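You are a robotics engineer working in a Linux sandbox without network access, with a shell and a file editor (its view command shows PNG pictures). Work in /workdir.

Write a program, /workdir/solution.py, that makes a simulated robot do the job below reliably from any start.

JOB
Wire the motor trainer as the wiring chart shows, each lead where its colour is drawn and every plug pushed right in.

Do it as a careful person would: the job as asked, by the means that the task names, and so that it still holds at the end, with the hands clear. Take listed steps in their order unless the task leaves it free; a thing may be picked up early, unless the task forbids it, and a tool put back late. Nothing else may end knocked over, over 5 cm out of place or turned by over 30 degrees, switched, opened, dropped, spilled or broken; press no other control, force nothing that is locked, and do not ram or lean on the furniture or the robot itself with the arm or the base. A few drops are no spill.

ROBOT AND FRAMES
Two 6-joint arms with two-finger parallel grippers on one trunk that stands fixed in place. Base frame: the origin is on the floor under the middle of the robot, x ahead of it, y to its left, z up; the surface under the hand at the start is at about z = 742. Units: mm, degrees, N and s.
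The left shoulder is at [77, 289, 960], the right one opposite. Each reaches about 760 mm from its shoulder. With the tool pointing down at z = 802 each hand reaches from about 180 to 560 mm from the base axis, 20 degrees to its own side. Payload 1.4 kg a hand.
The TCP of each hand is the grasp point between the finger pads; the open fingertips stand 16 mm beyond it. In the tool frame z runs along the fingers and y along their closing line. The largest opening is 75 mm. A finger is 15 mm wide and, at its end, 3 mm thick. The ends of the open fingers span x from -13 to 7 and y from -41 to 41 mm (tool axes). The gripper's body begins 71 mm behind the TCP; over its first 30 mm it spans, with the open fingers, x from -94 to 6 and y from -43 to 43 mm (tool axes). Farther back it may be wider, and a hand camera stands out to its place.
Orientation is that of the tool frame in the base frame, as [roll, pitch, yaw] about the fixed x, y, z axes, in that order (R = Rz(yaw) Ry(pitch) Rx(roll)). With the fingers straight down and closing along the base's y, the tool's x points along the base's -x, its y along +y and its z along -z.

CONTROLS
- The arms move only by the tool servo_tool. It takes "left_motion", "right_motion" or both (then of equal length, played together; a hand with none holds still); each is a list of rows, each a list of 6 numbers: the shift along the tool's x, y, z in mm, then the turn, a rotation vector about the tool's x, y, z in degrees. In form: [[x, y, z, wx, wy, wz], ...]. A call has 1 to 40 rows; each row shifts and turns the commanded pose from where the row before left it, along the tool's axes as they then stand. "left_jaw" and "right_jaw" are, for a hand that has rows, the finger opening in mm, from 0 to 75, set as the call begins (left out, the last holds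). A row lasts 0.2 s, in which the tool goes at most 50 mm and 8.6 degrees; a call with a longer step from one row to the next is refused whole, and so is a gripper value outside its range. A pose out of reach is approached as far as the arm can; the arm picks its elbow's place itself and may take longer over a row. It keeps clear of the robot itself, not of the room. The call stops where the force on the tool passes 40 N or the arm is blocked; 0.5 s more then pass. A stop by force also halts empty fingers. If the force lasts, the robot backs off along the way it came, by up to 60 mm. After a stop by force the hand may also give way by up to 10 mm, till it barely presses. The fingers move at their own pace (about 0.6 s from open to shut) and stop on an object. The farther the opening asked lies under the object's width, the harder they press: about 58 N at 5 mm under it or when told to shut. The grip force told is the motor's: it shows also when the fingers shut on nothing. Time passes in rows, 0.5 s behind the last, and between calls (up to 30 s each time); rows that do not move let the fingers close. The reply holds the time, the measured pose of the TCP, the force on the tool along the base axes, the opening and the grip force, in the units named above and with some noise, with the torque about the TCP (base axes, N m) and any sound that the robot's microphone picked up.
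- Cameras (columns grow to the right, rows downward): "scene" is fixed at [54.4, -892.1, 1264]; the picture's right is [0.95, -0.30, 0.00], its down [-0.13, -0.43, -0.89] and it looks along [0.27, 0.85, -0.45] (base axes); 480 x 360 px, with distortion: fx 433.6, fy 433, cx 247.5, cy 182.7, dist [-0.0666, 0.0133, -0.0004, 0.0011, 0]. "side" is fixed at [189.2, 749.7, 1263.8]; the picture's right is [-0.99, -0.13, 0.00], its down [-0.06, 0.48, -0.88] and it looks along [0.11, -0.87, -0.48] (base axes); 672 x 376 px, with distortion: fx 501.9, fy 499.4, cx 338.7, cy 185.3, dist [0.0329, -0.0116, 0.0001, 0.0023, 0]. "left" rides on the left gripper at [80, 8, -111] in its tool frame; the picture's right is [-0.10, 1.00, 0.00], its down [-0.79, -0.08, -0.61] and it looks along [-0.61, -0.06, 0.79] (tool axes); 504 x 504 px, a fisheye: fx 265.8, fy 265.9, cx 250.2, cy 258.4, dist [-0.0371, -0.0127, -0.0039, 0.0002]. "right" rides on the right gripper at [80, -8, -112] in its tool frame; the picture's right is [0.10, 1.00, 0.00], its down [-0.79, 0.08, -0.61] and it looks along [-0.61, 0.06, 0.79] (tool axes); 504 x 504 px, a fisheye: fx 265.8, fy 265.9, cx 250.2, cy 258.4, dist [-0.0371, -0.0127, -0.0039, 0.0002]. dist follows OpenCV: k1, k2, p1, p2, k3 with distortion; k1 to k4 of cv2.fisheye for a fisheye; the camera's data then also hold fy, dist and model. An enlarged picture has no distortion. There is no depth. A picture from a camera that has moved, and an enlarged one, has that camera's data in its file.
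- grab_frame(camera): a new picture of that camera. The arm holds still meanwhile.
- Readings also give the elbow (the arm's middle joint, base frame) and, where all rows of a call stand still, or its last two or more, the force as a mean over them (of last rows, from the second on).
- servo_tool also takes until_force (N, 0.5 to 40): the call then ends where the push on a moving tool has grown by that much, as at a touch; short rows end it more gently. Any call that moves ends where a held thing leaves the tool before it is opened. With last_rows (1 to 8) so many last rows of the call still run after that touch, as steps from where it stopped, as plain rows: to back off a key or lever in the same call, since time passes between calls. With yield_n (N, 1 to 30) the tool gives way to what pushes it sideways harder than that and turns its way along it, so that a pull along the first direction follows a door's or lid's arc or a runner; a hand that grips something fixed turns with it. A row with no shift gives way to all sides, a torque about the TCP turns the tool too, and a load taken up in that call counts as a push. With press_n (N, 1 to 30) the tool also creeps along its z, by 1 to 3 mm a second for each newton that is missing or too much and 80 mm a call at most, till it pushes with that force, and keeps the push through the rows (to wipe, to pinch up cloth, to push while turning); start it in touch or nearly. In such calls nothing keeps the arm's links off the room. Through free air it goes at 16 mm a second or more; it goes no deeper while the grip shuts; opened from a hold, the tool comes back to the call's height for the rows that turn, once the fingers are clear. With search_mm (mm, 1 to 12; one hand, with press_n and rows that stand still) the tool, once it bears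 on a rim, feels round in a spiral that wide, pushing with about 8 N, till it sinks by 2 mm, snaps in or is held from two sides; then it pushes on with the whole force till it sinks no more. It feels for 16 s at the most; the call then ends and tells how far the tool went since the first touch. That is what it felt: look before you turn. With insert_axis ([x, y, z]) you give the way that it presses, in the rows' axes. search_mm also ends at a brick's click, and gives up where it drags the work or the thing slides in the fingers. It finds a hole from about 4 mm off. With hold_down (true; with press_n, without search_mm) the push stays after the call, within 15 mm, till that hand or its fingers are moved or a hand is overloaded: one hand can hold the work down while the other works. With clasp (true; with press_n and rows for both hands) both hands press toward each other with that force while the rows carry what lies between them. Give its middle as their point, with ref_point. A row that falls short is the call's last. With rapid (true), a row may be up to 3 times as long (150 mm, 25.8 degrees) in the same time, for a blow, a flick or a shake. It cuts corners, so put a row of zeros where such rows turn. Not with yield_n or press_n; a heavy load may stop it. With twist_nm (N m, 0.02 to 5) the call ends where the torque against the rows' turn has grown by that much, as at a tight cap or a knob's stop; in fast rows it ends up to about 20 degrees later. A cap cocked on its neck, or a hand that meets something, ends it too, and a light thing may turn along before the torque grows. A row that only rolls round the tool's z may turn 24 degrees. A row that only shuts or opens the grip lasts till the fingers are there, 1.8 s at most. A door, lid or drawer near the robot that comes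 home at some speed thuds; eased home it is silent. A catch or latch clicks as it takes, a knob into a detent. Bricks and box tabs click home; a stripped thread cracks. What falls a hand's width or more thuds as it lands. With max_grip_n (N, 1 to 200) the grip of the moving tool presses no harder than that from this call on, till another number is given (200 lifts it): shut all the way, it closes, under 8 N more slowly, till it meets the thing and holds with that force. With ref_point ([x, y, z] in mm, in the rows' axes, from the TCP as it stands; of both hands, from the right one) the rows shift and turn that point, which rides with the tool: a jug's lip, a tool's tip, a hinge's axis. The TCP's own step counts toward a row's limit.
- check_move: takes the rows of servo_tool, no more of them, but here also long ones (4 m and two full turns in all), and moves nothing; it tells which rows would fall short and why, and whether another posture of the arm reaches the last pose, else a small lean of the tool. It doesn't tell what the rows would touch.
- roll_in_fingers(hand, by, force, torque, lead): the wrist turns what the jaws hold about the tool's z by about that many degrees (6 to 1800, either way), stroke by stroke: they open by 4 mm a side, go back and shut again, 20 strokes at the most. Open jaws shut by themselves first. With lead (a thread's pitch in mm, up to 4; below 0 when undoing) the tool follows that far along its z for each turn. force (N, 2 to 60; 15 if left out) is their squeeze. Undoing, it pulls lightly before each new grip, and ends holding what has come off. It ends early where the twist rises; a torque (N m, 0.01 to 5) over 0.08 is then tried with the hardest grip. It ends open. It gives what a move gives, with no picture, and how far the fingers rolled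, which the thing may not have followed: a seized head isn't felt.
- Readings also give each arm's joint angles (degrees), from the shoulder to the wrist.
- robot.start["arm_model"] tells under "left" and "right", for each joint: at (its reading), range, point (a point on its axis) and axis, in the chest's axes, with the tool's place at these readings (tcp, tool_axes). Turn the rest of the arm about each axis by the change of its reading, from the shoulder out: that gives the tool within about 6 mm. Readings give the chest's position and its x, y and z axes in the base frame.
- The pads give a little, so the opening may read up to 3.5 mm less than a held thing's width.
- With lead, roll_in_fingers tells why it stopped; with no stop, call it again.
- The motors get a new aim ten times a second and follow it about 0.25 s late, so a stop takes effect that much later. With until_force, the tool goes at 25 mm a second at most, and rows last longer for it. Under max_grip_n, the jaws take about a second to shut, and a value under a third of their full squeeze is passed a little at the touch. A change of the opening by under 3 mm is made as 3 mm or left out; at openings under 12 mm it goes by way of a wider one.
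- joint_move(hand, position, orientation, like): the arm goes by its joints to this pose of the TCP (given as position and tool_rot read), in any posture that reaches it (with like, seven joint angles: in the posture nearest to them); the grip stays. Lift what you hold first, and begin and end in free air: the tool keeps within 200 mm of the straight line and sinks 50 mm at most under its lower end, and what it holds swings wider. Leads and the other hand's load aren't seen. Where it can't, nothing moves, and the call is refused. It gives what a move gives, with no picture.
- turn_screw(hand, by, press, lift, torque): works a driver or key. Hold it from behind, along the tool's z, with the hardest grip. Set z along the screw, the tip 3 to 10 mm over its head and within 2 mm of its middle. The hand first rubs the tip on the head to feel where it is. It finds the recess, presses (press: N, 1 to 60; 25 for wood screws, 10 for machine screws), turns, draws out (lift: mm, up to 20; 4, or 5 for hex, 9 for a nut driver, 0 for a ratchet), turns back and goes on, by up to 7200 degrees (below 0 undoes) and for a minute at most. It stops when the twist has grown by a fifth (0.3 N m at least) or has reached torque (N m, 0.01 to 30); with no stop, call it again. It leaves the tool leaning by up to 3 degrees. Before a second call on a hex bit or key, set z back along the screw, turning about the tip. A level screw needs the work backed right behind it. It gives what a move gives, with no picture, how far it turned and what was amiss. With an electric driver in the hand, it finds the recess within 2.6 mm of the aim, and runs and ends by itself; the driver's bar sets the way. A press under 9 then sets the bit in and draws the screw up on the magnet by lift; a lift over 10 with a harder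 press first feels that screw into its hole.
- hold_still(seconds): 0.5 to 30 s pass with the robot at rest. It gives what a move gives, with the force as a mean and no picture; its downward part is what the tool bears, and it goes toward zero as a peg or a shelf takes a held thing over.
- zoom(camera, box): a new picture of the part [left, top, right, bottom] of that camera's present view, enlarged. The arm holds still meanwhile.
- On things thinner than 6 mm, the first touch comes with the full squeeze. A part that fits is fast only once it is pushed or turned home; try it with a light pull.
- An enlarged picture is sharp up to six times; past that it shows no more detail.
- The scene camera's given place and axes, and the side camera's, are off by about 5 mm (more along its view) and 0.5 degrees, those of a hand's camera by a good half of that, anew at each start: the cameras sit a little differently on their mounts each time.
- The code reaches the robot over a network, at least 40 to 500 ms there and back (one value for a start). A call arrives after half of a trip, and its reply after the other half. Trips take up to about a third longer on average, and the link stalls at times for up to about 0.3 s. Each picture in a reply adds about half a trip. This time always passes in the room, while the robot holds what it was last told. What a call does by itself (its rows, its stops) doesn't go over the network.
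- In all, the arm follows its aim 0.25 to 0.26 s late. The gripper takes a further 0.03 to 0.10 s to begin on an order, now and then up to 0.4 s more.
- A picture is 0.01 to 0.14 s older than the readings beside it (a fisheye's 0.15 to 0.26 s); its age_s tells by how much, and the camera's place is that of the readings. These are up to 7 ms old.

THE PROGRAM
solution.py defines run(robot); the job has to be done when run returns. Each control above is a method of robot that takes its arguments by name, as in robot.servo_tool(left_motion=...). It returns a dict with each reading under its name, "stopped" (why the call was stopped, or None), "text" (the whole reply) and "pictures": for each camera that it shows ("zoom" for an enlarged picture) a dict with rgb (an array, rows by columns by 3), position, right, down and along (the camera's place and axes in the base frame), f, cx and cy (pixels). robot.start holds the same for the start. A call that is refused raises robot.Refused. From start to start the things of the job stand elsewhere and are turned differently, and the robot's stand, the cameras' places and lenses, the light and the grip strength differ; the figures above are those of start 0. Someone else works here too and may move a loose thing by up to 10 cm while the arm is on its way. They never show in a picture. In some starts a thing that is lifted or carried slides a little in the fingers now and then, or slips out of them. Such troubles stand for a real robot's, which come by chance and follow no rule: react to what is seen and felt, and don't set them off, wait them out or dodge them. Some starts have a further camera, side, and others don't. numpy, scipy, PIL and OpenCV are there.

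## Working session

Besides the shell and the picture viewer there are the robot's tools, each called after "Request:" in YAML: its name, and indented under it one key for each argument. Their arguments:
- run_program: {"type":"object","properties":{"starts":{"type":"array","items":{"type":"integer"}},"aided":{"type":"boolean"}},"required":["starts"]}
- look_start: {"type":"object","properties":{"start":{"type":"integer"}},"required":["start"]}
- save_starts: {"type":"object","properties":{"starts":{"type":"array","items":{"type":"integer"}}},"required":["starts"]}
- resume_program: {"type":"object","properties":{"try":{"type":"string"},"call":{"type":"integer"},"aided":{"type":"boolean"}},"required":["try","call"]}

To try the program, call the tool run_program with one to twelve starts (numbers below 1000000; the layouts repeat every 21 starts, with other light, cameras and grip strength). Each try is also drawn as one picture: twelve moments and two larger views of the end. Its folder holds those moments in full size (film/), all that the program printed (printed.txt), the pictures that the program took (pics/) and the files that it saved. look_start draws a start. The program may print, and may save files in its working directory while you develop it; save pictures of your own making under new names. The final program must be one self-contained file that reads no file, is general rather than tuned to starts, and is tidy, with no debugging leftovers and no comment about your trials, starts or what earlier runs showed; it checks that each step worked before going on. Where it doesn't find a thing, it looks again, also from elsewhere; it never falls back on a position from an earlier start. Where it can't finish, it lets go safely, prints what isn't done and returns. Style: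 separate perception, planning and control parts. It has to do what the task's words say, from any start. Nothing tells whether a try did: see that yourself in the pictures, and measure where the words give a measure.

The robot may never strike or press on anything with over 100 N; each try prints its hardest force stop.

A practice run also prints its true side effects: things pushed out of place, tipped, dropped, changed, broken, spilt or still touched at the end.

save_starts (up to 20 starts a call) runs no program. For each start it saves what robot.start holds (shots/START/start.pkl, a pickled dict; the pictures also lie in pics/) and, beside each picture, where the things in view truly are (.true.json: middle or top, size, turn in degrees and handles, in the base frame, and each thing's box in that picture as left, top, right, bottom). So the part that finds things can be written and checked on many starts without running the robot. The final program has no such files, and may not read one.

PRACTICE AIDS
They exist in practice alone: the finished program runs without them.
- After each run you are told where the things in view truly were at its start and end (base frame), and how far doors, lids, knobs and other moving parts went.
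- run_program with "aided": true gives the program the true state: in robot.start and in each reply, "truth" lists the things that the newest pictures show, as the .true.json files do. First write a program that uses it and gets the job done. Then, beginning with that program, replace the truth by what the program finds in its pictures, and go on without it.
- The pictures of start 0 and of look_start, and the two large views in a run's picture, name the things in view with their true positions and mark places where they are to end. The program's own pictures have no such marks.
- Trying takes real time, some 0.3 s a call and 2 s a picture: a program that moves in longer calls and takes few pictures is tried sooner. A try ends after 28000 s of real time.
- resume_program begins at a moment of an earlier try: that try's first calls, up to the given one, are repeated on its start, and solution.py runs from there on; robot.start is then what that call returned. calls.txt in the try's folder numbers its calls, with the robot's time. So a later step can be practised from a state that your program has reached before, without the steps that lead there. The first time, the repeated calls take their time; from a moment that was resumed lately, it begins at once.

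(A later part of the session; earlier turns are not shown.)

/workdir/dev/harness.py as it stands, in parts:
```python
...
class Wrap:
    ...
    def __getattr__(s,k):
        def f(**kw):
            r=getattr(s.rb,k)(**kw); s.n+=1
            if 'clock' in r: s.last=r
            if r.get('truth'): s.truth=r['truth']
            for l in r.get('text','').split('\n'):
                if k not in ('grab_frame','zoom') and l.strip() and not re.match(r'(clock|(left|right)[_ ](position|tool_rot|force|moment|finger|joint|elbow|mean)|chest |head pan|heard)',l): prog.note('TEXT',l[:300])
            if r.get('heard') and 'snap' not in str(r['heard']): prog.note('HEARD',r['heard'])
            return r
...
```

```bash
cd /workdir; ./sm 032 4
```

```text
## 032_start107 |red@25 h20 S0 |red@73 h22 S4 |bla@115 h17 M M M S1 |bla@203 h9 h9 M M S6 |yel@271 h23 S2 |yel@313 h14 S8 |gre@355 h13 S9 |gre@400 h1? h52? h52? <437 !! plug can't be made out in fing> |gre@442 h9 <470 TEXT right hand): the force on the tool changed by as m> <470 stop the force on the tool > <470 !! arm met something on its way> |gre@475 h34? h34? h33? S3 |blu@526 h14 S10 |blu@570 h15 h18 S5 |ora@625 h27 M S11 |ora@680 h15 S7 <742 REVIEW {}> <743 END real 2475 cpu 62>
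## 032_start108 |red@25 h24 M M S0 |red@91 h25 S4(2.78)[T2.0] <150 TEXT 150 TEXT stops so far: 1> <150 TEXT left hand): the arm was blocked; the commanded pos> <150 stop the arm was blocked; t> <151 TEXT 151 TEXT stops so far: 1> <152 TEXT 152 TEXT stops so far: 1> <153 TEXT 153 TEXT stops so far: 1> S4! |bla@155 <156 TEXT 156 TEXT stops so far: 1> <160 TEXT 160 TEXT stops so far: 1> <163 TEXT 163 TEXT stops so far: 1> <164 TEXT 164 TEXT stops so far: 1> <165 TEXT 165 TEXT stops so far: 1> <166 TEXT 166 TEXT stops so far: 1> <167 TEXT 167 TEXT stops so far: 1> <168 TEXT 168 TEXT stops so far: 1> <169 TEXT 169 TEXT stops so far: 1> <170 TEXT 170 TEXT stops so far: 1> <171 TEXT 171 TEXT stops so far: 1> <172 TEXT 172 TEXT stops so far: 1> <173 TEXT 173 TEXT stops so far: 1> <174 TEXT 174 TEXT stops so far: 1> <175 TEXT 175 TEXT stops so far: 1> <176 TEXT 176 TEXT stops so far: 1> <177 TEXT 177 TEXT stops so far: 1> <178 TEXT 178 TEXT stops so far: 1> <179 TEXT 179 TEXT stops so far: 1> h14? <182 TEXT 182 TEXT stops so far: 1> h16? <185 TEXT 185 TEXT stops so far: 1> h17? <188 TEXT 188 TEXT stops so far: 1> <190 TEXT 190 TEXT stops so far: 1> <191 TEXT 191 TEXT stops so far: 1> <192 TEXT 192 TEXT stops so far: 1> <193 TEXT 193 TEXT stops so far: 1> <194 TEXT 194 TEXT stops so far: 1> <195 TEXT 195 TEXT stops so far: 1> <196 TEXT 196 TEXT stops so far: 1> <197 TEXT 197 TEXT stops so far: 1> <198 TEXT 198 TEXT stops so far: 1> <199 TEXT 199 TEXT stops so far: 1> <200 TEXT 200 TEXT stops so far: 1> <201 TEXT 201 TEXT stops so far: 1> S1 |bla@203 <204 TEXT 204 TEXT stops so far: 1> <207 TEXT 207 TEXT stops so far: 1> <210 TEXT 210 TEXT stops so far: 1> <211 TEXT 211 TEXT stops so far: 1> <212 TEXT 212 TEXT stops so far: 1> <213 TEXT 213 TEXT stops so far: 1> <214 TEXT 214 TEXT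 stops so far: 1> <215 TEXT 215 TEXT stops so far: 1> <216 TEXT 216 TEXT stops so far: 1> <217 TEXT 217 TEXT stops so far: 1> <218 TEXT 218 TEXT stops so far: 1> <219 TEXT 219 TEXT stops so far: 1> <220 TEXT 220 TEXT stops so far: 1> <221 TEXT 221 TEXT stops so far: 1> <222 TEXT 222 TEXT stops so far: 1> <223 TEXT 223 TEXT stops so far: 1> <224 TEXT 224 TEXT stops so far: 1> <225 TEXT 225 TEXT stops so far: 1> <226 TEXT 226 TEXT stops so far: 1> <227 TEXT 227 TEXT stops so far: 1> h25 <230 TEXT 230 TEXT stops so far: 1> <232 TEXT 232 TEXT stops so far: 1> <233 TEXT 233 TEXT stops so far: 1> <234 TEXT 234 TEXT stops so far: 1> <235 TEXT 235 TEXT stops so far: 1> <236 TEXT 236 TEXT stops so far: 1> <237 TEXT 237 TEXT stops so far: 1> <238 TEXT 238 TEXT stops so far: 1> <239 TEXT 239 TEXT stops so far: 1> <240 TEXT 240 TEXT stops so far: 1> <241 TEXT 241 TEXT stops so far: 1> <242 TEXT 242 TEXT stops so far: 1> <243 TEXT 243 TEXT stops so far: 1> <244 TEXT 244 TEXT stops so far: 1> <245 TEXT 245 TEXT stops so far: 1> S6 |yel@247 <248 TEXT 248 TEXT stops so far: 1> <252 TEXT 252 TEXT stops so far: 1> <255 TEXT 255 TEXT stops so far: 1> <256 TEXT 256 TEXT stops so far: 1> <257 TEXT 257 TEXT stops so far: 1> <258 TEXT 258 TEXT stops so far: 1> <259 TEXT 259 TEXT stops so far: 1> <260 TEXT 260 TEXT stops so far: 1> <261 TEXT 261 TEXT stops so far: 1> <262 TEXT 262 TEXT stops so far: 1> <263 TEXT 263 TEXT stops so far: 1> <264 TEXT 264 TEXT stops so far: 1> <265 TEXT 265 TEXT stops so far: 1> <266 TEXT 266 TEXT stops so far: 1> <267 TEXT 267 TEXT stops so far: 1> <268 TEXT 268 TEXT stops so far: 1> <269 TEXT 269 TEXT stops so far: 1> <270 TEXT 270 TEXT stops so far: 1> <271 TEXT 271 TEXT stops so far: 1> h22 <274 TEXT 274 TEXT stops so far: 1> <276 TEXT 276 TEXT stops so far: 1>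 <277 TEXT 277 TEXT stops so far: 1> <278 TEXT 278 TEXT stops so far: 1> <279 TEXT 279 TEXT stops so far: 1> <280 TEXT 280 TEXT stops so far: 1> <281 TEXT 281 TEXT stops so far: 1> <282 TEXT 282 TEXT stops so far: 1> <283 TEXT 283 TEXT stops so far: 1> <284 TEXT 284 TEXT stops so far: 1> <285 TEXT 285 TEXT stops so far: 1> <286 TEXT 286 TEXT stops so far: 1> <287 TEXT 287 TEXT stops so far: 1> S2 |yel@289 <290 TEXT 290 TEXT stops so far: 1> <293 TEXT 293 TEXT stops so far: 1> <296 TEXT 296 TEXT stops so far: 1> <297 TEXT 297 TEXT stops so far: 1> <298 TEXT 298 TEXT stops so far: 1> <299 TEXT 299 TEXT stops so far: 1> <300 TEXT 300 TEXT stops so far: 1> <301 TEXT 301 TEXT stops so far: 1> <302 TEXT 302 TEXT stops so far: 1> <303 TEXT 303 TEXT stops so far: 1> <304 TEXT 304 TEXT stops so far: 1> <305 TEXT 305 TEXT stops so far: 1> <306 TEXT 306 TEXT stops so far: 1> <307 TEXT 307 TEXT stops so far: 1> <308 TEXT 308 TEXT stops so far: 1> <309 TEXT 309 TEXT stops so far: 1> <310 TEXT 310 TEXT stops so far: 1> <311 TEXT 311 TEXT stops so far: 1> <312 TEXT 312 TEXT stops so far: 1> <313 TEXT 313 TEXT stops so far: 1> h15 <316 TEXT 316 TEXT stops so far: 1> <318 TEXT 318 TEXT stops so far: 1> <319 TEXT 319 TEXT stops so far: 1> <320 TEXT 320 TEXT stops so far: 1> <321 TEXT 321 TEXT stops so far: 1> <322 TEXT 322 TEXT stops so far: 1> <323 TEXT 323 TEXT stops so far: 1> <324 TEXT 324 TEXT stops so far: 1> <325 TEXT 325 TEXT stops so far: 1> <326 TEXT 326 TEXT stops so far: 1> <327 TEXT 327 TEXT stops so far: 1> <328 TEXT 328 TEXT stops so far: 1> <329 TEXT 329 TEXT stops so far: 1> S8 |gre@331 <332 TEXT 332 TEXT stops so far: 1> <333 TEXT 333 TEXT stops so far: 1> <337 TEXT 337 TEXT stops so far: 1> <340 TEXT 340 TEXT stops so far: 1> <341 TEXT 341 TEXT stops so far: 1> <342 TEXT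 342 TEXT stops so far: 1> <343 TEXT 343 TEXT stops so far: 1> <344 TEXT 344 TEXT stops so far: 1> <345 TEXT 345 TEXT stops so far: 1> <346 TEXT 346 TEXT stops so far: 1> <347 TEXT 347 TEXT stops so far: 1> <348 TEXT 348 TEXT stops so far: 1> <349 TEXT 349 TEXT stops so far: 1> <350 TEXT 350 TEXT stops so far: 1> <351 TEXT 351 TEXT stops so far: 1> <352 TEXT 352 TEXT stops so far: 1> <353 TEXT 353 TEXT stops so far: 1> <354 TEXT 354 TEXT stops so far: 1> <355 TEXT 355 TEXT stops so far: 1> <356 TEXT 356 TEXT stops so far: 1> <357 TEXT 357 TEXT stops so far: 1> h8? <360 TEXT 360 TEXT stops so far: 1> h8 <363 TEXT 363 TEXT stops so far: 1> <365 TEXT 365 TEXT stops so far: 1> <366 TEXT 366 TEXT stops so far: 1> <367 TEXT 367 TEXT stops so far: 1> <368 TEXT 368 TEXT stops so far: 1> <369 TEXT 369 TEXT stops so far: 1> <370 TEXT 370 TEXT stops so far: 1> <371 TEXT 371 TEXT stops so far: 1> <372 TEXT 372 TEXT stops so far: 1> <373 TEXT 373 TEXT stops so far: 1> <374 TEXT 374 TEXT stops so far: 1> <375 TEXT 375 TEXT stops so far: 1> <376 TEXT 376 TEXT stops so far: 1> <377 TEXT 377 TEXT stops so far: 1> S9 |gre@379 <380 TEXT 380 TEXT stops so far: 1> <383 TEXT 383 TEXT stops so far: 1> <386 TEXT 386 TEXT stops so far: 1> <387 TEXT 387 TEXT stops so far: 1> <388 TEXT 388 TEXT stops so far: 1> <389 TEXT 389 TEXT stops so far: 1> <390 TEXT 390 TEXT stops so far: 1> <391 TEXT 391 TEXT stops so far: 1> <392 TEXT 392 TEXT stops so far: 1> <393 TEXT 393 TEXT stops so far: 1> <394 TEXT 394 TEXT stops so far: 1> <395 TEXT 395 TEXT stops so far: 1> <396 TEXT 396 TEXT stops so far: 1> <397 TEXT 397 TEXT stops so far: 1> <398 TEXT 398 TEXT stops so far: 1> <399 TEXT 399 TEXT stops so far: 1> <400 TEXT 400 TEXT stops so far: 1> <401 TEXT 401 TEXT stops so far: 1> <402 TEXT 402 TEXT stops so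 far: 1> <403 TEXT 403 TEXT stops so far: 1> h22? <406 TEXT 406 TEXT stops so far: 1> h22 <409 TEXT 409 TEXT stops so far: 1> <411 TEXT 411 TEXT stops so far: 1> <412 TEXT 412 TEXT stops so far: 1> <413 TEXT 413 TEXT stops so far: 1> <414 TEXT 414 TEXT stops so far: 1> <415 TEXT 415 TEXT stops so far: 1> <416 TEXT 416 TEXT stops so far: 1> <417 TEXT 417 TEXT stops so far: 1> <418 TEXT 418 TEXT stops so far: 1> <419 TEXT 419 TEXT stops so far: 1> <420 TEXT 420 TEXT stops so far: 1> <421 TEXT 421 TEXT stops so far: 1> <422 TEXT 422 TEXT stops so far: 1> S3(None) |blu@424 <425 TEXT 425 TEXT stops so far: 1> <429 TEXT 429 TEXT stops so far: 1> <432 TEXT 432 TEXT stops so far: 1> <433 TEXT 433 TEXT stops so far: 1> <434 TEXT 434 TEXT stops so far: 1> <435 TEXT 435 TEXT stops so far: 1> <436 TEXT 436 TEXT stops so far: 1> <437 TEXT 437 TEXT stops so far: 1> <438 TEXT 438 TEXT stops so far: 1> <439 TEXT 439 TEXT stops so far: 1> <440 TEXT 440 TEXT stops so far: 1> <441 TEXT 441 TEXT stops so far: 1> <442 TEXT 442 TEXT stops so far: 1> <443 TEXT 443 TEXT stops so far: 1> <444 TEXT 444 TEXT stops so far: 1> <445 TEXT 445 TEXT stops so far: 1> <446 TEXT 446 TEXT stops so far: 1> <447 TEXT 447 TEXT stops so far: 1> <448 TEXT 448 TEXT stops so far: 1> h21? <451 TEXT 451 TEXT stops so far: 1> h21 <454 TEXT 454 TEXT stops so far: 1> <456 TEXT 456 TEXT stops so far: 1> <457 TEXT 457 TEXT stops so far: 1> <458 TEXT 458 TEXT stops so far: 1> <459 TEXT 459 TEXT stops so far: 1> <460 TEXT 460 TEXT stops so far: 1> <461 TEXT 461 TEXT stops so far: 1> M <464 TEXT 464 TEXT stops so far: 1> <465 TEXT 465 TEXT stops so far: 1> <467 TEXT 467 TEXT stops so far: 1> <468 TEXT 468 TEXT stops so far: 1> <469 TEXT 469 TEXT stops so far: 1> <470 TEXT 470 TEXT stops so far: 1> <471 TEXT 471 TEXT stops so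 far: 1> <472 TEXT 472 TEXT stops so far: 1> <473 TEXT 473 TEXT stops so far: 1> <474 TEXT 474 TEXT stops so far: 1> <475 TEXT 475 TEXT stops so far: 1> <476 TEXT 476 TEXT stops so far: 1> <477 TEXT 477 TEXT stops so far: 1> <478 TEXT 478 TEXT stops so far: 1> S10 |blu@480 <481 TEXT 481 TEXT stops so far: 1> <484 TEXT 484 TEXT stops so far: 1> <487 TEXT 487 TEXT stops so far: 1> <488 TEXT 488 TEXT stops so far: 1> <489 TEXT 489 TEXT stops so far: 1> <490 TEXT 490 TEXT stops so far: 1> <491 TEXT 491 TEXT stops so far: 1> <492 TEXT 492 TEXT stops so far: 1> <493 TEXT 493 TEXT stops so far: 1> <494 TEXT 494 TEXT stops so far: 1> <495 TEXT 495 TEXT stops so far: 1> <496 TEXT 496 TEXT stops so far: 1> <497 TEXT 497 TEXT stops so far: 1> <498 TEXT 498 TEXT stops so far: 1> <499 TEXT 499 TEXT stops so far: 1> <500 TEXT 500 TEXT stops so far: 1> <501 TEXT 501 TEXT stops so far: 1> <502 TEXT 502 TEXT stops so far: 1> <503 TEXT 503 TEXT stops so far: 1> <504 TEXT 504 TEXT stops so far: 1> h17? <507 TEXT 507 TEXT stops so far: 1> h2? <510 TEXT 510 TEXT stops so far: 1> <511 TEXT 511 TEXT stops so far: 1> <512 TEXT 512 TEXT stops so far: 1> <513 TEXT 513 TEXT stops so far: 1> <514 TEXT 514 TEXT stops so far: 1> <515 TEXT 515 TEXT stops so far: 1> <516 TEXT 516 TEXT stops so far: 1> <517 TEXT 517 TEXT stops so far: 1> <518 TEXT 518 TEXT stops so far: 1> <519 TEXT 519 TEXT stops so far: 1> <520 TEXT 520 TEXT stops so far: 1> h11 <523 TEXT 523 TEXT stops so far: 1> <525 TEXT 525 TEXT stops so far: 1> <526 TEXT 526 TEXT stops so far: 1> <527 TEXT 527 TEXT stops so far: 1> <528 TEXT 528 TEXT stops so far: 1> <529 TEXT 529 TEXT stops so far: 1> <530 TEXT 530 TEXT stops so far: 1> <531 TEXT 531 TEXT stops so far: 1> <532 TEXT 532 TEXT stops so far: 1> <533 TEXT 533 TEXT stops so far: 1> <534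 TEXT 534 TEXT stops so far: 1> <535 TEXT 535 TEXT stops so far: 1> <536 TEXT 536 TEXT stops so far: 1> S5(None) |ora@538 <539 TEXT 539 TEXT stops so far: 1> MOVED[ 38. -67.9 11.2] 31 <543 TEXT 543 TEXT stops so far: 1> <543 TEXT right hand): the held thing left the tool; the com> <543 stop the held thing left th> <543 !! arm met something on its way> |ora@543 <544 TEXT 544 TEXT stops so far: 1> MOVED[ -0.8 -27.3 -5.5] 7 <548 TEXT 548 TEXT stops so far: 1> <551 TEXT 551 TEXT stops so far: 1> <552 TEXT 552 TEXT stops so far: 1> <553 TEXT 553 TEXT stops so far: 1> <554 TEXT 554 TEXT stops so far: 1> <555 TEXT 555 TEXT stops so far: 1> <556 TEXT 556 TEXT stops so far: 1> <557 TEXT 557 TEXT stops so far: 1> <558 TEXT 558 TEXT stops so far: 1> <559 TEXT 559 TEXT stops so far: 1> <560 TEXT 560 TEXT stops so far: 1> <561 TEXT 561 TEXT stops so far: 1> <562 TEXT 562 TEXT stops so far: 1> <563 TEXT 563 TEXT stops so far: 1> <564 TEXT 564 TEXT stops so far: 1> <565 TEXT 565 TEXT stops so far: 1> <566 TEXT 566 TEXT stops so far: 1> <567 TEXT 567 TEXT stops so far: 1> h19 <570 TEXT 570 TEXT stops so far: 1> <572 TEXT 572 TEXT stops so far: 1> <573 TEXT 573 TEXT stops so far: 1> <574 TEXT 574 TEXT stops so far: 1> <575 TEXT 575 TEXT stops so far: 1> <576 TEXT 576 TEXT stops so far: 1> <577 TEXT 577 TEXT stops so far: 1> <578 TEXT 578 TEXT stops so far: 1> <579 TEXT 579 TEXT stops so far: 1> <580 TEXT 580 TEXT stops so far: 1> <581 TEXT 581 TEXT stops so far: 1> <582 TEXT 582 TEXT stops so far: 1> <583 TEXT 583 TEXT stops so far: 1> <584 TEXT 584 TEXT stops so far: 1> S11 |ora@586 <587 TEXT 587 TEXT stops so far: 1> <589 !! orange plug can't be reached> |ora@589 <590 TEXT 590 TEXT stops so far: 1> <592 TEXT 592 TEXT stops so far: 1> <594 !! orange plug can't be reached> |ora@594 <595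 TEXT 595 TEXT stops so far: 1> <597 !! orange plug can't be reached> <598 TEXT 598 TEXT stops so far: 1> <604 TEXT 604 TEXT stops so far: 1> <605 TEXT 605 TEXT stops so far: 1> <614 TEXT 614 TEXT stops so far: 1> <615 TEXT 615 TEXT stops so far: 1> <618 TEXT 618 TEXT stops so far: 1> <620 REVIEW {5: [(2.3547426518575456, True)> <621 TEXT 621 TEXT stops so far: 1> <623 TEXT 623 TEXT stops so far: 1> <624 TEXT 624 TEXT stops so far: 1> <625 TEXT 625 TEXT stops so far: 1> <626 TEXT 626 TEXT stops so far: 1> <627 TEXT 627 TEXT stops so far: 1> <628 TEXT 628 TEXT stops so far: 1> <629 TEXT 629 TEXT stops so far: 1> <630 TEXT 630 TEXT stops so far: 1> <631 TEXT 631 TEXT stops so far: 1> <632 TEXT 632 TEXT stops so far: 1> <633 TEXT 633 TEXT stops so far: 1> <634 TEXT 634 TEXT stops so far: 1> <635 TEXT 635 TEXT stops so far: 1> <636 TEXT 636 TEXT stops so far: 1> <637 TEXT 637 TEXT stops so far: 1> <638 TEXT 638 TEXT stops so far: 1> S5! |ora@640 <641 TEXT 641 TEXT stops so far: 1> ... <654 END real 2193 cpu 110>
## 032_start111 |red@25 h22 S0 |red@71 h24 M S4 |bla@124 h23? h19 S1 |bla@170 <185 !! plug isn't between fingers> |bla@187 h9 h9 M S6 |yel@265 h22 S2 |yel@307 h22? h22? S8 |gre@351 h15 S9 |gre@395 TURN |gre@412 h35? h42? h63? <446 !! plug can't be made out in fing> |gre@451 h27? h27 S3 |blu@499 h14 S10 |blu@542 h14? h14 S5 |ora@587 h19? h20? M M M M M M h20? h21 S11 |ora@707 h18 h18 S7 <768 REVIEW {}> <769 END real 2435 cpu 82>
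## 032_start114 |red@29 h19? h19? S0 |red@76 <101 TEXT left hand): the held thing left the tool; the comm> <101 stop the held thing left th> <103 !! plug isn't between fingers> |red@106 <137 !! no loose red plug is in sight> |red@137 <169 !! no loose red plug is in sight> |red@169 <201 !! no loose red plug is in sight> |bla@201 ... <589 END real 1350 cpu 248>
## 032_start116 |red@25 h14 h21 M S0 |red@95 <131 HEARD thud> h22 <137 TEXT left hand): the force on the tool changed by as mu> <137 stop the force on the tool > <137 !! arm met something on its way> |red@142 h34 S4 |bla@184 h17 h28 S1 |bla@241 h-12? h17 h23? M S6(8.86) <310 !! plug isn't between fingers> <326 TEXT 326 TEXT stops so far: 1> <326 TEXT left hand): the arm was blocked; the commanded pos> <326 stop the arm was blocked; t> <327 TEXT 327 TEXT stops so far: 1> <328 TEXT 328 TEXT stops so far: 1> <329 TEXT 329 TEXT stops so far: 1> S6! |yel@331 <332 TEXT 332 TEXT stops so far: 1> <336 TEXT 336 TEXT stops so far: 1> <339 TEXT 339 TEXT stops so far: 1> <342 TEXT 342 TEXT stops so far: 1> <344 !! plug isn't where it was seen> |yel@344 <345 TEXT 345 TEXT stops so far: 1> <349 TEXT 349 TEXT stops so far: 1> <352 TEXT 352 TEXT stops so far: 1> <355 TEXT 355 TEXT stops so far: 1> <357 TEXT 357 TEXT stops so far: 1> <361 TEXT 361 TEXT stops so far: 1> <364 TEXT 364 TEXT stops so far: 1> <365 TEXT 365 TEXT stops so far: 1> <366 TEXT 366 TEXT stops so far: 1> <367 TEXT 367 TEXT stops so far: 1> <368 TEXT 368 TEXT stops so far: 1> <369 TEXT 369 TEXT stops so far: 1> <369 !! plug isn't between fingers> <370 TEXT 370 TEXT stops so far: 1> <371 TEXT 371 TEXT stops so far: 1> |yel@371 <372 TEXT 372 TEXT stops so far: 1> <376 TEXT 376 TEXT stops so far: 1> <379 TEXT 379 TEXT stops so far: 1> <382 TEXT 382 TEXT stops so far: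 1> ... <765 END real 2442 cpu 119>
< truncated lines 7-10 >
...24 TEXT 524 TEXT stops so far: 1, the hardest at 47 N> <525 TEXT 525 TEXT stops so far: 1, the hardest at 47 N> <526 TEXT 526 TEXT stops so far: 1, the hardest at 47 N> <527 TEXT 527 TEXT stops so far: 1, the hardest at 47 N> <528 TEXT 528 TEXT stops so far: 1, the hardest at 47 N> <529 TEXT 529 TEXT stops so far: 1, the hardest at 47 N> <530 TEXT 530 TEXT stops so far: 1, the hardest at 47 N> h32 <533 TEXT 533 TEXT stops so far: 1, the hardest at 47 N> <535 TEXT 535 TEXT stops so far: 1, the hardest at 47 N> <536 TEXT 536 TEXT stops so far: 1, the hardest at 47 N> <537 TEXT 537 TEXT stops so far: 1, the hardest at 47 N> <538 TEXT 538 TEXT stops so far: 1, the hardest at 47 N> <539 TEXT 539 TEXT stops so far: 1, the hardest at 47 N> <540 TEXT 540 TEXT stops so far: 1, the hardest at 47 N> M <543 TEXT 543 TEXT stops so far: 1, the hardest at 47 N> <544 TEXT 544 TEXT stops so far: 1, the hardest at 47 N> <546 TEXT 546 TEXT stops so far: 1, the hardest at 47 N> <547 TEXT 547 TEXT stops so far: 1, the hardest at 47 N> <548 TEXT 548 TEXT stops so far: 1, the hardest at 47 N> <549 TEXT 549 TEXT stops so far: 1, the hardest at 47 N> <550 TEXT 550 TEXT stops so far: 1, the hardest at 47 N> <551 TEXT 551 TEXT stops so far: 1, the hardest at 47 N> M <554 TEXT 554 TEXT stops so far: 1, the hardest at 47 N> <555 TEXT 555 TEXT stops so far: 1, the hardest at 47 N> <557 TEXT 557 TEXT stops so far: 1, the hardest at 47 N> <558 TEXT 558 TEXT stops so far: 1, the hardest at 47 N> <559 TEXT 559 TEXT stops so far: 1, the hardest at 47 N> <560 TEXT 560 TEXT stops so far: 1, the hardest at 47 N> <561 TEXT 561 TEXT stops so far: 1, the hardest at 47 N> <562 TEXT 562 TEXT stops so far: 1, the hardest at 47 N> M <565 TEXT 565 TEXT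 stops so far: 1, the hardest at 47 N> <566 TEXT 566 TEXT stops so far: 1, the hardest at 47 N> <568 TEXT 568 TEXT stops so far: 1, the hardest at 47 N> <569 TEXT 569 TEXT stops so far: 1, the hardest at 47 N> <570 TEXT 570 TEXT stops so far: 1, the hardest at 47 N> <571 TEXT 571 TEXT stops so far: 1, the hardest at 47 N> <572 TEXT 572 TEXT stops so far: 1, the hardest at 47 N> <573 TEXT 573 TEXT stops so far: 1, the hardest at 47 N> <574 TEXT 574 TEXT stops so far: 1, the hardest at 47 N> <575 TEXT 575 TEXT stops so far: 1, the hardest at 47 N> <576 TEXT 576 TEXT stops so far: 1, the hardest at 47 N> <577 TEXT 577 TEXT stops so far: 1, the hardest at 47 N> <578 TEXT 578 TEXT stops so far: 1, the hardest at 47 N> <579 TEXT 579 TEXT stops so far: 1, the hardest at 47 N> S3 |blu@581 <582 TEXT 582 TEXT stops so far: 1, the hardest at 47 N> <586 TEXT 586 TEXT stops so far: 1, the hardest at 47 N> <589 TEXT 589 TEXT stops so far: 1, the hardest at 47 N> <590 TEXT 590 TEXT stops so far: 1, the hardest at 47 N> <591 TEXT 591 TEXT stops so far: 1, the hardest at 47 N> <592 TEXT 592 TEXT stops so far: 1, the hardest at 47 N> <593 TEXT 593 TEXT stops so far: 1, the hardest at 47 N> <594 TEXT 594 TEXT stops so far: 1, the hardest at 47 N> <595 TEXT 595 TEXT stops so far: 1, the hardest at 47 N> <596 TEXT 596 TEXT stops so far: 1, the hardest at 47 N> <597 TEXT 597 TEXT stops so far: 1, the hardest at 47 N> <598 TEXT 598 TEXT stops so far: 1, the hardest at 47 N> <599 TEXT 599 TEXT stops so far: 1, the hardest at 47 N> <600 TEXT 600 TEXT stops so far: 1, the hardest at 47 N> <601 TEXT 601 TEXT stops so far: 1, the hardest at 47 N> <602 TEXT 602 TEXT stops so far: 1, the hardest at 47 N> <603 TEXT 603 TEXT stops so far: 1, the hardest at 47 N> <604 TEXT 604 TEXT stops so far: 1, the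 hardest at 47 N> <605 TEXT 605 TEXT stops so far: 1, the hardest at 47 N> <606 TEXT 606 TEXT stops so far: 1, the hardest at 47 N> h18 <609 TEXT 609 TEXT stops so far: 1, the hardest at 47 N> <611 TEXT 611 TEXT stops so far: 1, the hardest at 47 N> <612 TEXT 612 TEXT stops so far: 1, the hardest at 47 N> <613 TEXT 613 TEXT stops so far: 1, the hardest at 47 N> <614 TEXT 614 TEXT stops so far: 1, the hardest at 47 N> <615 TEXT 615 TEXT stops so far: 1, the hardest at 47 N> <616 TEXT 616 TEXT stops so far: 1, the hardest at 47 N> <617 TEXT 617 TEXT stops so far: 1, the hardest at 47 N> <618 TEXT 618 TEXT stops so far: 1, the hardest at 47 N> <619 TEXT 619 TEXT stops so far: 1, the hardest at 47 N> <620 TEXT 620 TEXT stops so far: 1, the hardest at 47 N> <621 TEXT 621 TEXT stops so far: 1, the hardest at 47 N> <622 TEXT 622 TEXT stops so far: 1, the hardest at 47 N> <623 TEXT 623 TEXT stops so far: 1, the hardest at 47 N> <624 TEXT 624 TEXT stops so far: 1, the hardest at 47 N> S10 |blu@626 <627 TEXT 627 TEXT stops so far: 1, the hardest at 47 N> <630 TEXT 630 TEXT stops so far: 1, the hardest at 47 N> <633 TEXT 633 TEXT stops so far: 1, the hardest at 47 N> <634 TEXT 634 TEXT stops so far: 1, the hardest at 47 N> <635 TEXT 635 TEXT stops so far: 1, the hardest at 47 N> <636 TEXT 636 TEXT stops so far: 1, the hardest at 47 N> <637 TEXT 637 TEXT stops so far: 1, the hardest at 47 N> <638 TEXT 638 TEXT stops so far: 1, the hardest at 47 N> <639 TEXT 639 TEXT stops so far: 1, the hardest at 47 N> <640 TEXT 640 TEXT stops so far: 1, the hardest at 47 N> <641 TEXT 641 TEXT stops so far: 1, the hardest at 47 N> <642 TEXT 642 TEXT stops so far: 1, the hardest at 47 N> <643 TEXT 643 TEXT stops so far: 1, the hardest at 47 N> <644 TEXT 644 TEXT stops so far: 1, the hardest at 47 N>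 <645 TEXT 645 TEXT stops so far: 1, the hardest at 47 N> <646 TEXT 646 TEXT stops so far: 1, the hardest at 47 N> <647 TEXT 647 TEXT stops so far: 1, the hardest at 47 N> <648 TEXT 648 TEXT stops so far: 1, the hardest at 47 N> <649 TEXT 649 TEXT stops so far: 1, the hardest at 47 N> h30 <652 TEXT 652 TEXT stops so far: 1, the hardest at 47 N> <654 TEXT 654 TEXT stops so far: 1, the hardest at 47 N> <655 TEXT 655 TEXT stops so far: 1, the hardest at 47 N> <656 TEXT 656 TEXT stops so far: 1, the hardest at 47 N> <657 TEXT 657 TEXT stops so far: 1, the hardest at 47 N> <658 TEXT 658 TEXT stops so far: 1, the hardest at 47 N> <659 TEXT 659 TEXT stops so far: 1, the hardest at 47 N> M <662 TEXT 662 TEXT stops so far: 1, the hardest at 47 N> <663 TEXT 663 TEXT stops so far: 1, the hardest at 47 N> <665 TEXT 665 TEXT stops so far: 1, the hardest at 47 N> <666 TEXT 666 TEXT stops so far: 1, the hardest at 47 N> <667 TEXT 667 TEXT stops so far: 1, the hardest at 47 N> <668 TEXT 668 TEXT stops so far: 1, the hardest at 47 N> <669 TEXT 669 TEXT stops so far: 1, the hardest at 47 N> <670 TEXT 670 TEXT stops so far: 1, the hardest at 47 N> M <673 TEXT 673 TEXT stops so far: 1, the hardest at 47 N> <674 TEXT 674 TEXT stops so far: 1, the hardest at 47 N> <676 TEXT 676 TEXT stops so far: 1, the hardest at 47 N> <677 TEXT 677 TEXT stops so far: 1, the hardest at 47 N> <678 TEXT 678 TEXT stops so far: 1, the hardest at 47 N> <679 TEXT 679 TEXT stops so far: 1, the hardest at 47 N> <680 TEXT 680 TEXT stops so far: 1, the hardest at 47 N> <681 TEXT 681 TEXT stops so far: 1, the hardest at 47 N> M <684 TEXT 684 TEXT stops so far: 1, the hardest at 47 N> <685 TEXT 685 TEXT stops so far: 1, the hardest at 47 N> <687 TEXT 687 TEXT stops so far: 1, the hardest at 47 N> <688 TEXT 688 TEXT stops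 so far: 1, the hardest at 47 N> <689 TEXT 689 TEXT stops so far: 1, the hardest at 47 N> <690 TEXT 690 TEXT stops so far: 1, the hardest at 47 N> <691 TEXT 691 TEXT stops so far: 1, the hardest at 47 N> <692 TEXT 692 TEXT stops so far: 1, the hardest at 47 N> <693 TEXT 693 TEXT stops so far: 1, the hardest at 47 N> <694 TEXT 694 TEXT stops so far: 1, the hardest at 47 N> <695 TEXT 695 TEXT stops so far: 1, the hardest at 47 N> <696 TEXT 696 TEXT stops so far: 1, the hardest at 47 N> <697 TEXT 697 TEXT stops so far: 1, the hardest at 47 N> <698 TEXT 698 TEXT stops so far: 1, the hardest at 47 N> S5 |ora@700 <701 TEXT 701 TEXT stops so far: 1, the hardest at 47 N> <705 TEXT 705 TEXT stops so far: 1, the hardest at 47 N> <708 TEXT 708 TEXT stops so far: 1, the hardest at 47 N> <709 TEXT 709 TEXT stops so far: 1, the hardest at 47 N> <710 TEXT 710 TEXT stops so far: 1, the hardest at 47 N> <711 TEXT 711 TEXT stops so far: 1, the hardest at 47 N> <712 TEXT 712 TEXT stops so far: 1, the hardest at 47 N> <713 TEXT 713 TEXT stops so far: 1, the hardest at 47 N> <714 TEXT 714 TEXT stops so far: 1, the hardest at 47 N> <715 TEXT 715 TEXT stops so far: 1, the hardest at 47 N> <716 TEXT 716 TEXT stops so far: 1, the hardest at 47 N> <717 TEXT 717 TEXT stops so far: 1, the hardest at 47 N> <718 TEXT 718 TEXT stops so far: 1, the hardest at 47 N> <719 TEXT 719 TEXT stops so far: 1, the hardest at 47 N> <720 TEXT 720 TEXT stops so far: 1, the hardest at 47 N> <721 TEXT 721 TEXT stops so far: 1, the hardest at 47 N> <722 TEXT 722 TEXT stops so far: 1, the hardest at 47 N> <723 TEXT 723 TEXT stops so far: 1, the hardest at 47 N> <724 TEXT 724 TEXT stops so far: 1, the hardest at 47 N> <725 TEXT 725 TEXT stops so far: 1, the hardest at 47 N> h14 <728 TEXT 728 TEXT stops so far: 1, the hardest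 at 47 N> <730 TEXT 730 TEXT stops so far: 1, the hardest at 47 N> <731 TEXT 731 TEXT stops so far: 1, the hardest at 47 N> <732 TEXT 732 TEXT stops so far: 1, the hardest at 47 N> <733 TEXT 733 TEXT stops so far: 1, the hardest at 47 N> <734 TEXT 734 TEXT stops so far: 1, the hardest at 47 N> <735 TEXT 735 TEXT stops so far: 1, the hardest at 47 N> <736 TEXT 736 TEXT stops so far: 1, the hardest at 47 N> <737 TEXT 737 TEXT stops so far: 1, the hardest at 47 N> <738 TEXT 738 TEXT stops so far: 1, the hardest at 47 N> <739 TEXT 739 TEXT stops so far: 1, the hardest at 47 N> <740 TEXT 740 TEXT stops so far: 1, the hardest at 47 N> <741 TEXT 741 TEXT stops so far: 1, the hardest at 47 N> S11 |ora@743 <744 TEXT 744 TEXT stops so far: 1, the hardest at 47 N> <747 TEXT 747 TEXT stops so far: 1, the hardest at 47 N> <750 TEXT 750 TEXT stops so far: 1, the hardest at 47 N> <751 TEXT 751 TEXT stops so far: 1, the hardest at 47 N> <752 TEXT 752 TEXT stops so far: 1, the hardest at 47 N> <753 TEXT 753 TEXT stops so far: 1, the hardest at 47 N> <754 TEXT 754 TEXT stops so far: 1, the hardest at 47 N> <755 TEXT 755 TEXT stops so far: 1, the hardest at 47 N> <756 TEXT 756 TEXT stops so far: 1, the hardest at 47 N> <757 TEXT 757 TEXT stops so far: 1, the hardest at 47 N> <758 TEXT 758 TEXT stops so far: 1, the hardest at 47 N> <759 TEXT 759 TEXT stops so far: 1, the hardest at 47 N> <760 TEXT 760 TEXT stops so far: 1, the hardest at 47 N> <761 TEXT 761 TEXT stops so far: 1, the hardest at 47 N> <762 TEXT 762 TEXT stops so far: 1, the hardest at 47 N> <763 TEXT 763 TEXT stops so far: 1, the hardest at 47 N> <764 TEXT 764 TEXT stops so far: 1, the hardest at 47 N> <765 TEXT 765 TEXT stops so far: 1, the hardest at 47 N> <766 TEXT 766 TEXT stops so far: 1, the hardest at 47 N> h12 <769 TEXT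 769 TEXT stops so far: 1, the hardest at 47 N> <771 TEXT 771 TEXT stops so far: 1, the hardest at 47 N> <772 TEXT 772 TEXT stops so far: 1, the hardest at 47 N> <773 TEXT 773 TEXT stops so far: 1, the hardest at 47 N> <774 TEXT 774 TEXT stops so far: 1, the hardest at 47 N> <775 TEXT 775 TEXT stops so far: 1, the hardest at 47 N> <776 TEXT 776 TEXT stops so far: 1, the hardest at 47 N> <777 TEXT 777 TEXT stops so far: 1, the hardest at 47 N> <778 TEXT 778 TEXT stops so far: 1, the hardest at 47 N> <779 TEXT 779 TEXT stops so far: 2, the hardest at 47 N> <779 TEXT right hand): the force on the tool passed its limi> <779 stop the force on the tool > <780 TEXT 780 TEXT stops so far: 2, the hardest at 47 N> <781 TEXT 781 TEXT stops so far: 2, the hardest at 47 N> <782 TEXT 782 TEXT stops so far: 2, the hardest at 47 N> S7 <785 TEXT 785 TEXT stops so far: 2, the hardest at 47 N> <792 TEXT 792 TEXT stops so far: 2, the hardest at 47 N> <793 TEXT 793 TEXT stops so far: 2, the hardest at 47 N> <802 TEXT 802 TEXT stops so far: 2, the hardest at 47 N> <804 REVIEW {}> <805 TEXT 805 TEXT stops so far: 2, the hardest at 47 N> <805 END real 2553 cpu 77>
## 032_start123 |red@25 h19 S0 |red@71 h32 S4 |bla@116 h26 S1 |bla@158 h36? h-11? h-31? h-32? h-16? h-31? h-29? h-23? h-17? h-32? <253 !! pin doesn't find its socket> <255 TEXT left hand): the force on the tool changed by as mu> <255 stop the force on the tool > |bla@257 <340 !! no loose black plug is in sigh> |bla@340 h25 h25 S6 |yel@401 h22 S2 |yel@443 <446 !! yellow plug can't be reached> |yel@446 <449 !! yellow plug can't be reached> |yel@449 ... <621 END real 2352 cpu 139>
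## 032_start124 |red@25 <34 TEXT row 18: the arm would meet the robot's body; short> <34 stop 34 STOP left None [-0.> <34 !! arm met something on its way> |red@34 h12 S0 |red@76 h25 h25 S4 |bla@123 h20 S1 |bla@167 h23 S6 |yel@210 h18 S2 |yel@252 h13 S8 |gre@295 <301 TEXT row 22: the arm would meet the robot's body; short> <301 stop 301 STOP right None [0> <301 !! arm met something on its way> |gre@301 <306 TEXT row 18: the arm would meet the robot's body; short> <306 stop 306 STOP right None [ > <306 !! arm met something on its way> |gre@306 <307 TEXT row 23: the arm would meet the robot's body; short> <307 stop 307 STOP right None [ > <307 !! arm met something on its way> |gre@307 h11 M S9 |gre@361 h6? h6 S3 |blu@405 h12 S10 |blu@448 <454 TEXT row 7: the arm would meet the robot's body; short> <454 stop 454 STOP right None [ > ... <619 END real 2016 cpu 66>
## 032_start125 |red@25 h18 S0 |red@68 <80 !! plug isn't between fingers> |red@82 h30 M S4 |bla@137 h17 S1 |bla@180 h-1 h19 h19 S6 |yel@241 h23 S2 |yel@283 h18 S8 |gre@325 h12 S9 |gre@370 h26? h16? h26? S3 |blu@419 h17 S10 |blu@462 h9? h9 S5 |ora@514 h23 S11 |ora@559 h23 S7 <627 REVIEW {}> <628 END real 2007 cpu 54>
```

```bash
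cd /workdir; sed -i "s/if k not in ('grab_frame','zoom') and l.strip() and not re.match(r'(clock|/if k not in ('grab_frame','zoom') and l.strip() and not re.match(r'(stop|clock|/" dev/harness.py; sed -i '/ TEXT stop/d' runs/032*/log.txt; ./sm 032 7 | grep -E "start(114|116|119|12[0-4])" | sed 's/<[0-9]* stop [0-9]* STOP[^>]*>//g; s/TEXT //g; s/the arm would meet the robot.s body; short/BODY/g' | cut -c1-900
```

```text
## 032_start114 |red@29 h19? h19? S0 |red@76 <101 stop the held thing left th> <103 !! plug isn't between fingers> |red@106 <137 !! no loose red plug is in sight> |red@137 <169 !! no loose red plug is in sight> |red@169 <201 !! no loose red plug is in sight> |bla@201 <302 !! no loose black plug is in sigh> |bla@302 h28 S1 |bla@356 h9 <387 stop the force on the tool > <387 !! arm met something on its way> |bla@392 <488 !! no loose black plug is in sigh> |bla@488 ... <589 END real 1350 cpu 248>
## 032_start116 |red@25 h14 h21 M S0 |red@95 <131 HEARD thud> h22 <137 stop the force on the tool > <137 !! arm met something on its way> |red@142 h34 S4 |bla@184 h17 h28 S1 |bla@241 h-12? h17 h23? M S6(8.86) <310 !! plug isn't between fingers> <326 stop the arm was blocked; t> S6! |yel@331 <344 !! plug isn't where it was seen> |yel@344 <369 !! plug isn't between fingers> |yel@371 <384 !! plug isn't where it was seen> |yel@384 h27 S2 |yel@428 <440 !! yellow plug can't be reached> |gre@440 h15 S9 |gre@487 h40? h43? h42? <520 !! plug can't be made out in fing> <522 stop the force on the tool > |gre@524 h24 S3 |blu@584 h15 S10 |blu@632 h36 h37 S5 |ora@680 h24 S11 |ora@727 h16? h16? h10? ... <765 END real 2442 cpu 119>
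## 032_start119 |red@25 h18 S0 |red@71 <83 !! plug isn't between fingers> |red@85 h32? h32 S4 |bla@132 h18 S1(3.96) S1! |bla@197 h25 S6 |yel@241 h19 S2 |yel@283 h20 S8 |gre@324 h16 M S9 |gre@378 h43? h34 h34 S3 |blu@431 h18 S10 |blu@473 h18 S5 |ora@517 h26 M S11 |ora@573 h11 M S7(10.96) <641 stop the arm was blocked; t> S7! <663 REVIEW {}> <664 END real 2111 cpu 53>
## 032_start120 |red@25 h19? h18? S0 |red@74 h14? h28? S4 |bla@123 h16 S1 |bla@167 <185 !! plug isn't where it was seen> |bla@185 <249 !! no loose black plug is in sigh> |bla@249 <296 !! plug isn't where it was seen> |bla@296 h9 h9 M M M M M M h10 S6![T2.0] |yel@421 MOVED[-1.2 2.4 1.2] 1 h21 S2 |yel@463 h10 S8 |gre@504 h20 S9 |gre@547 h-6? h-7? h43? h-15? h41? h10? h0? <608 !! plug can't be made out in fing> |gre@613 h15 S3(4.55)[T3.0] S3! |blu@687 h15? h15? h15? S10 |blu@737 <752 !! blue plug can't be reached> |blu@752 <755 !! blue plug can't be reached> |blu@755 <763 !! blue plug can't be reached> |blu@763 ... <783 END real 2654 cpu 156>
## 032_start121 |red@27 h22 S0 |red@76 h28 M M S4 |bla@139 h16 M S1 |bla@195 <210 !! plug isn't between fingers> |bla@212 <231 !! plug isn't between fingers> |bla@233 <245 !! plug isn't between fingers> |bla@247 h7 h6 S6 |yel@296 h20 S2 |yel@338 <350 !! plug isn't between fingers> |yel@352 <370 stop the held thing left th> <370 !! plug isn't between fingers> |yel@373 h11 S8 |gre@421 h17 S9 |gre@467 h20 h20 S3 |blu@515 h15 S10 |blu@558 h28 M S5 |ora@627 TOW h17 S11 |ora@671 h13 S7 <738 REVIEW {}> <739 END real 2134 cpu 75>
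## 032_start122 |red@25 h17 S0 |red@72 h29 S4 |bla@115 h9 S1(None) |bla@160 h16 M S6(None) |yel@217 h22 S2 |yel@260 h15 S8 |gre@304 h14 S9(2.32) S9! |gre@374 h-15? h-27? h-15? h-16? h-14? h-13? h-14? h-28? h-13? h-14? <462 !! pin doesn't find its socket> |gre@467 TURN <484 stop the force on the tool > <484 !! arm is held back> |gre@484 TURN |gre@505 h32 M M M S3 |blu@581 h18 S10 |blu@626 h30 M M M S5 |ora@700 h14 S11 |ora@743 h12 <779 stop the force on the tool > S7 <804 REVIEW {}> <805 END real 2553 cpu 77>
## 032_start123 |red@25 h19 S0 |red@71 h32 S4 |bla@116 h26 S1 |bla@158 h36? h-11? h-31? h-32? h-16? h-31? h-29? h-23? h-17? h-32? <253 !! pin doesn't find its socket> <255 stop the force on the tool > |bla@257 <340 !! no loose black plug is in sigh> |bla@340 h25 h25 S6 |yel@401 h22 S2 |yel@443 <446 !! yellow plug can't be reached> |yel@446 <449 !! yellow plug can't be reached> |yel@449 <452 !! yellow plug can't be reached> |yel@452 <455 !! yellow plug can't be reached> |gre@455 h18 S9 |gre@501 h33? h38 <540 stop the arm was blocked; t> S3 |blu@545 h23 S10 |blu@590 <597 597 the right forearm leant on something, up> <598 598 the right forearm leant on something, up> <599 599 the right forearm leant on something, up> <600 600 the right forearm leant on something, up> <601 601 the right forearm leant on something, up> <602 602 the right forearm leant on something, up> <602 !! plug isn't betw
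## 032_start124 |red@25 <34 row 18: BODY>  <34 !! arm met something on its way> |red@34 h12 S0 |red@76 h25 h25 S4 |bla@123 h20 S1 |bla@167 h23 S6 |yel@210 h18 S2 |yel@252 h13 S8 |gre@295 <301 row 22: BODY>  <301 !! arm met something on its way> |gre@301 <306 row 18: BODY>  <306 !! arm met something on its way> |gre@306 <307 row 23: BODY>  <307 !! arm met something on its way> |gre@307 h11 M S9 |gre@361 h6? h6 S3 |blu@405 h12 S10 |blu@448 <454 row 7: BODY>  <454 !! arm met something on its way> |blu@454 h8 h8 S5 |ora@500 <504 !! orange plug can't be reached> |ora@504 TOW h20 M S11 |ora@557 h24 S7 <618 REVIEW {}> <619 END real 2016 cpu 66>
```

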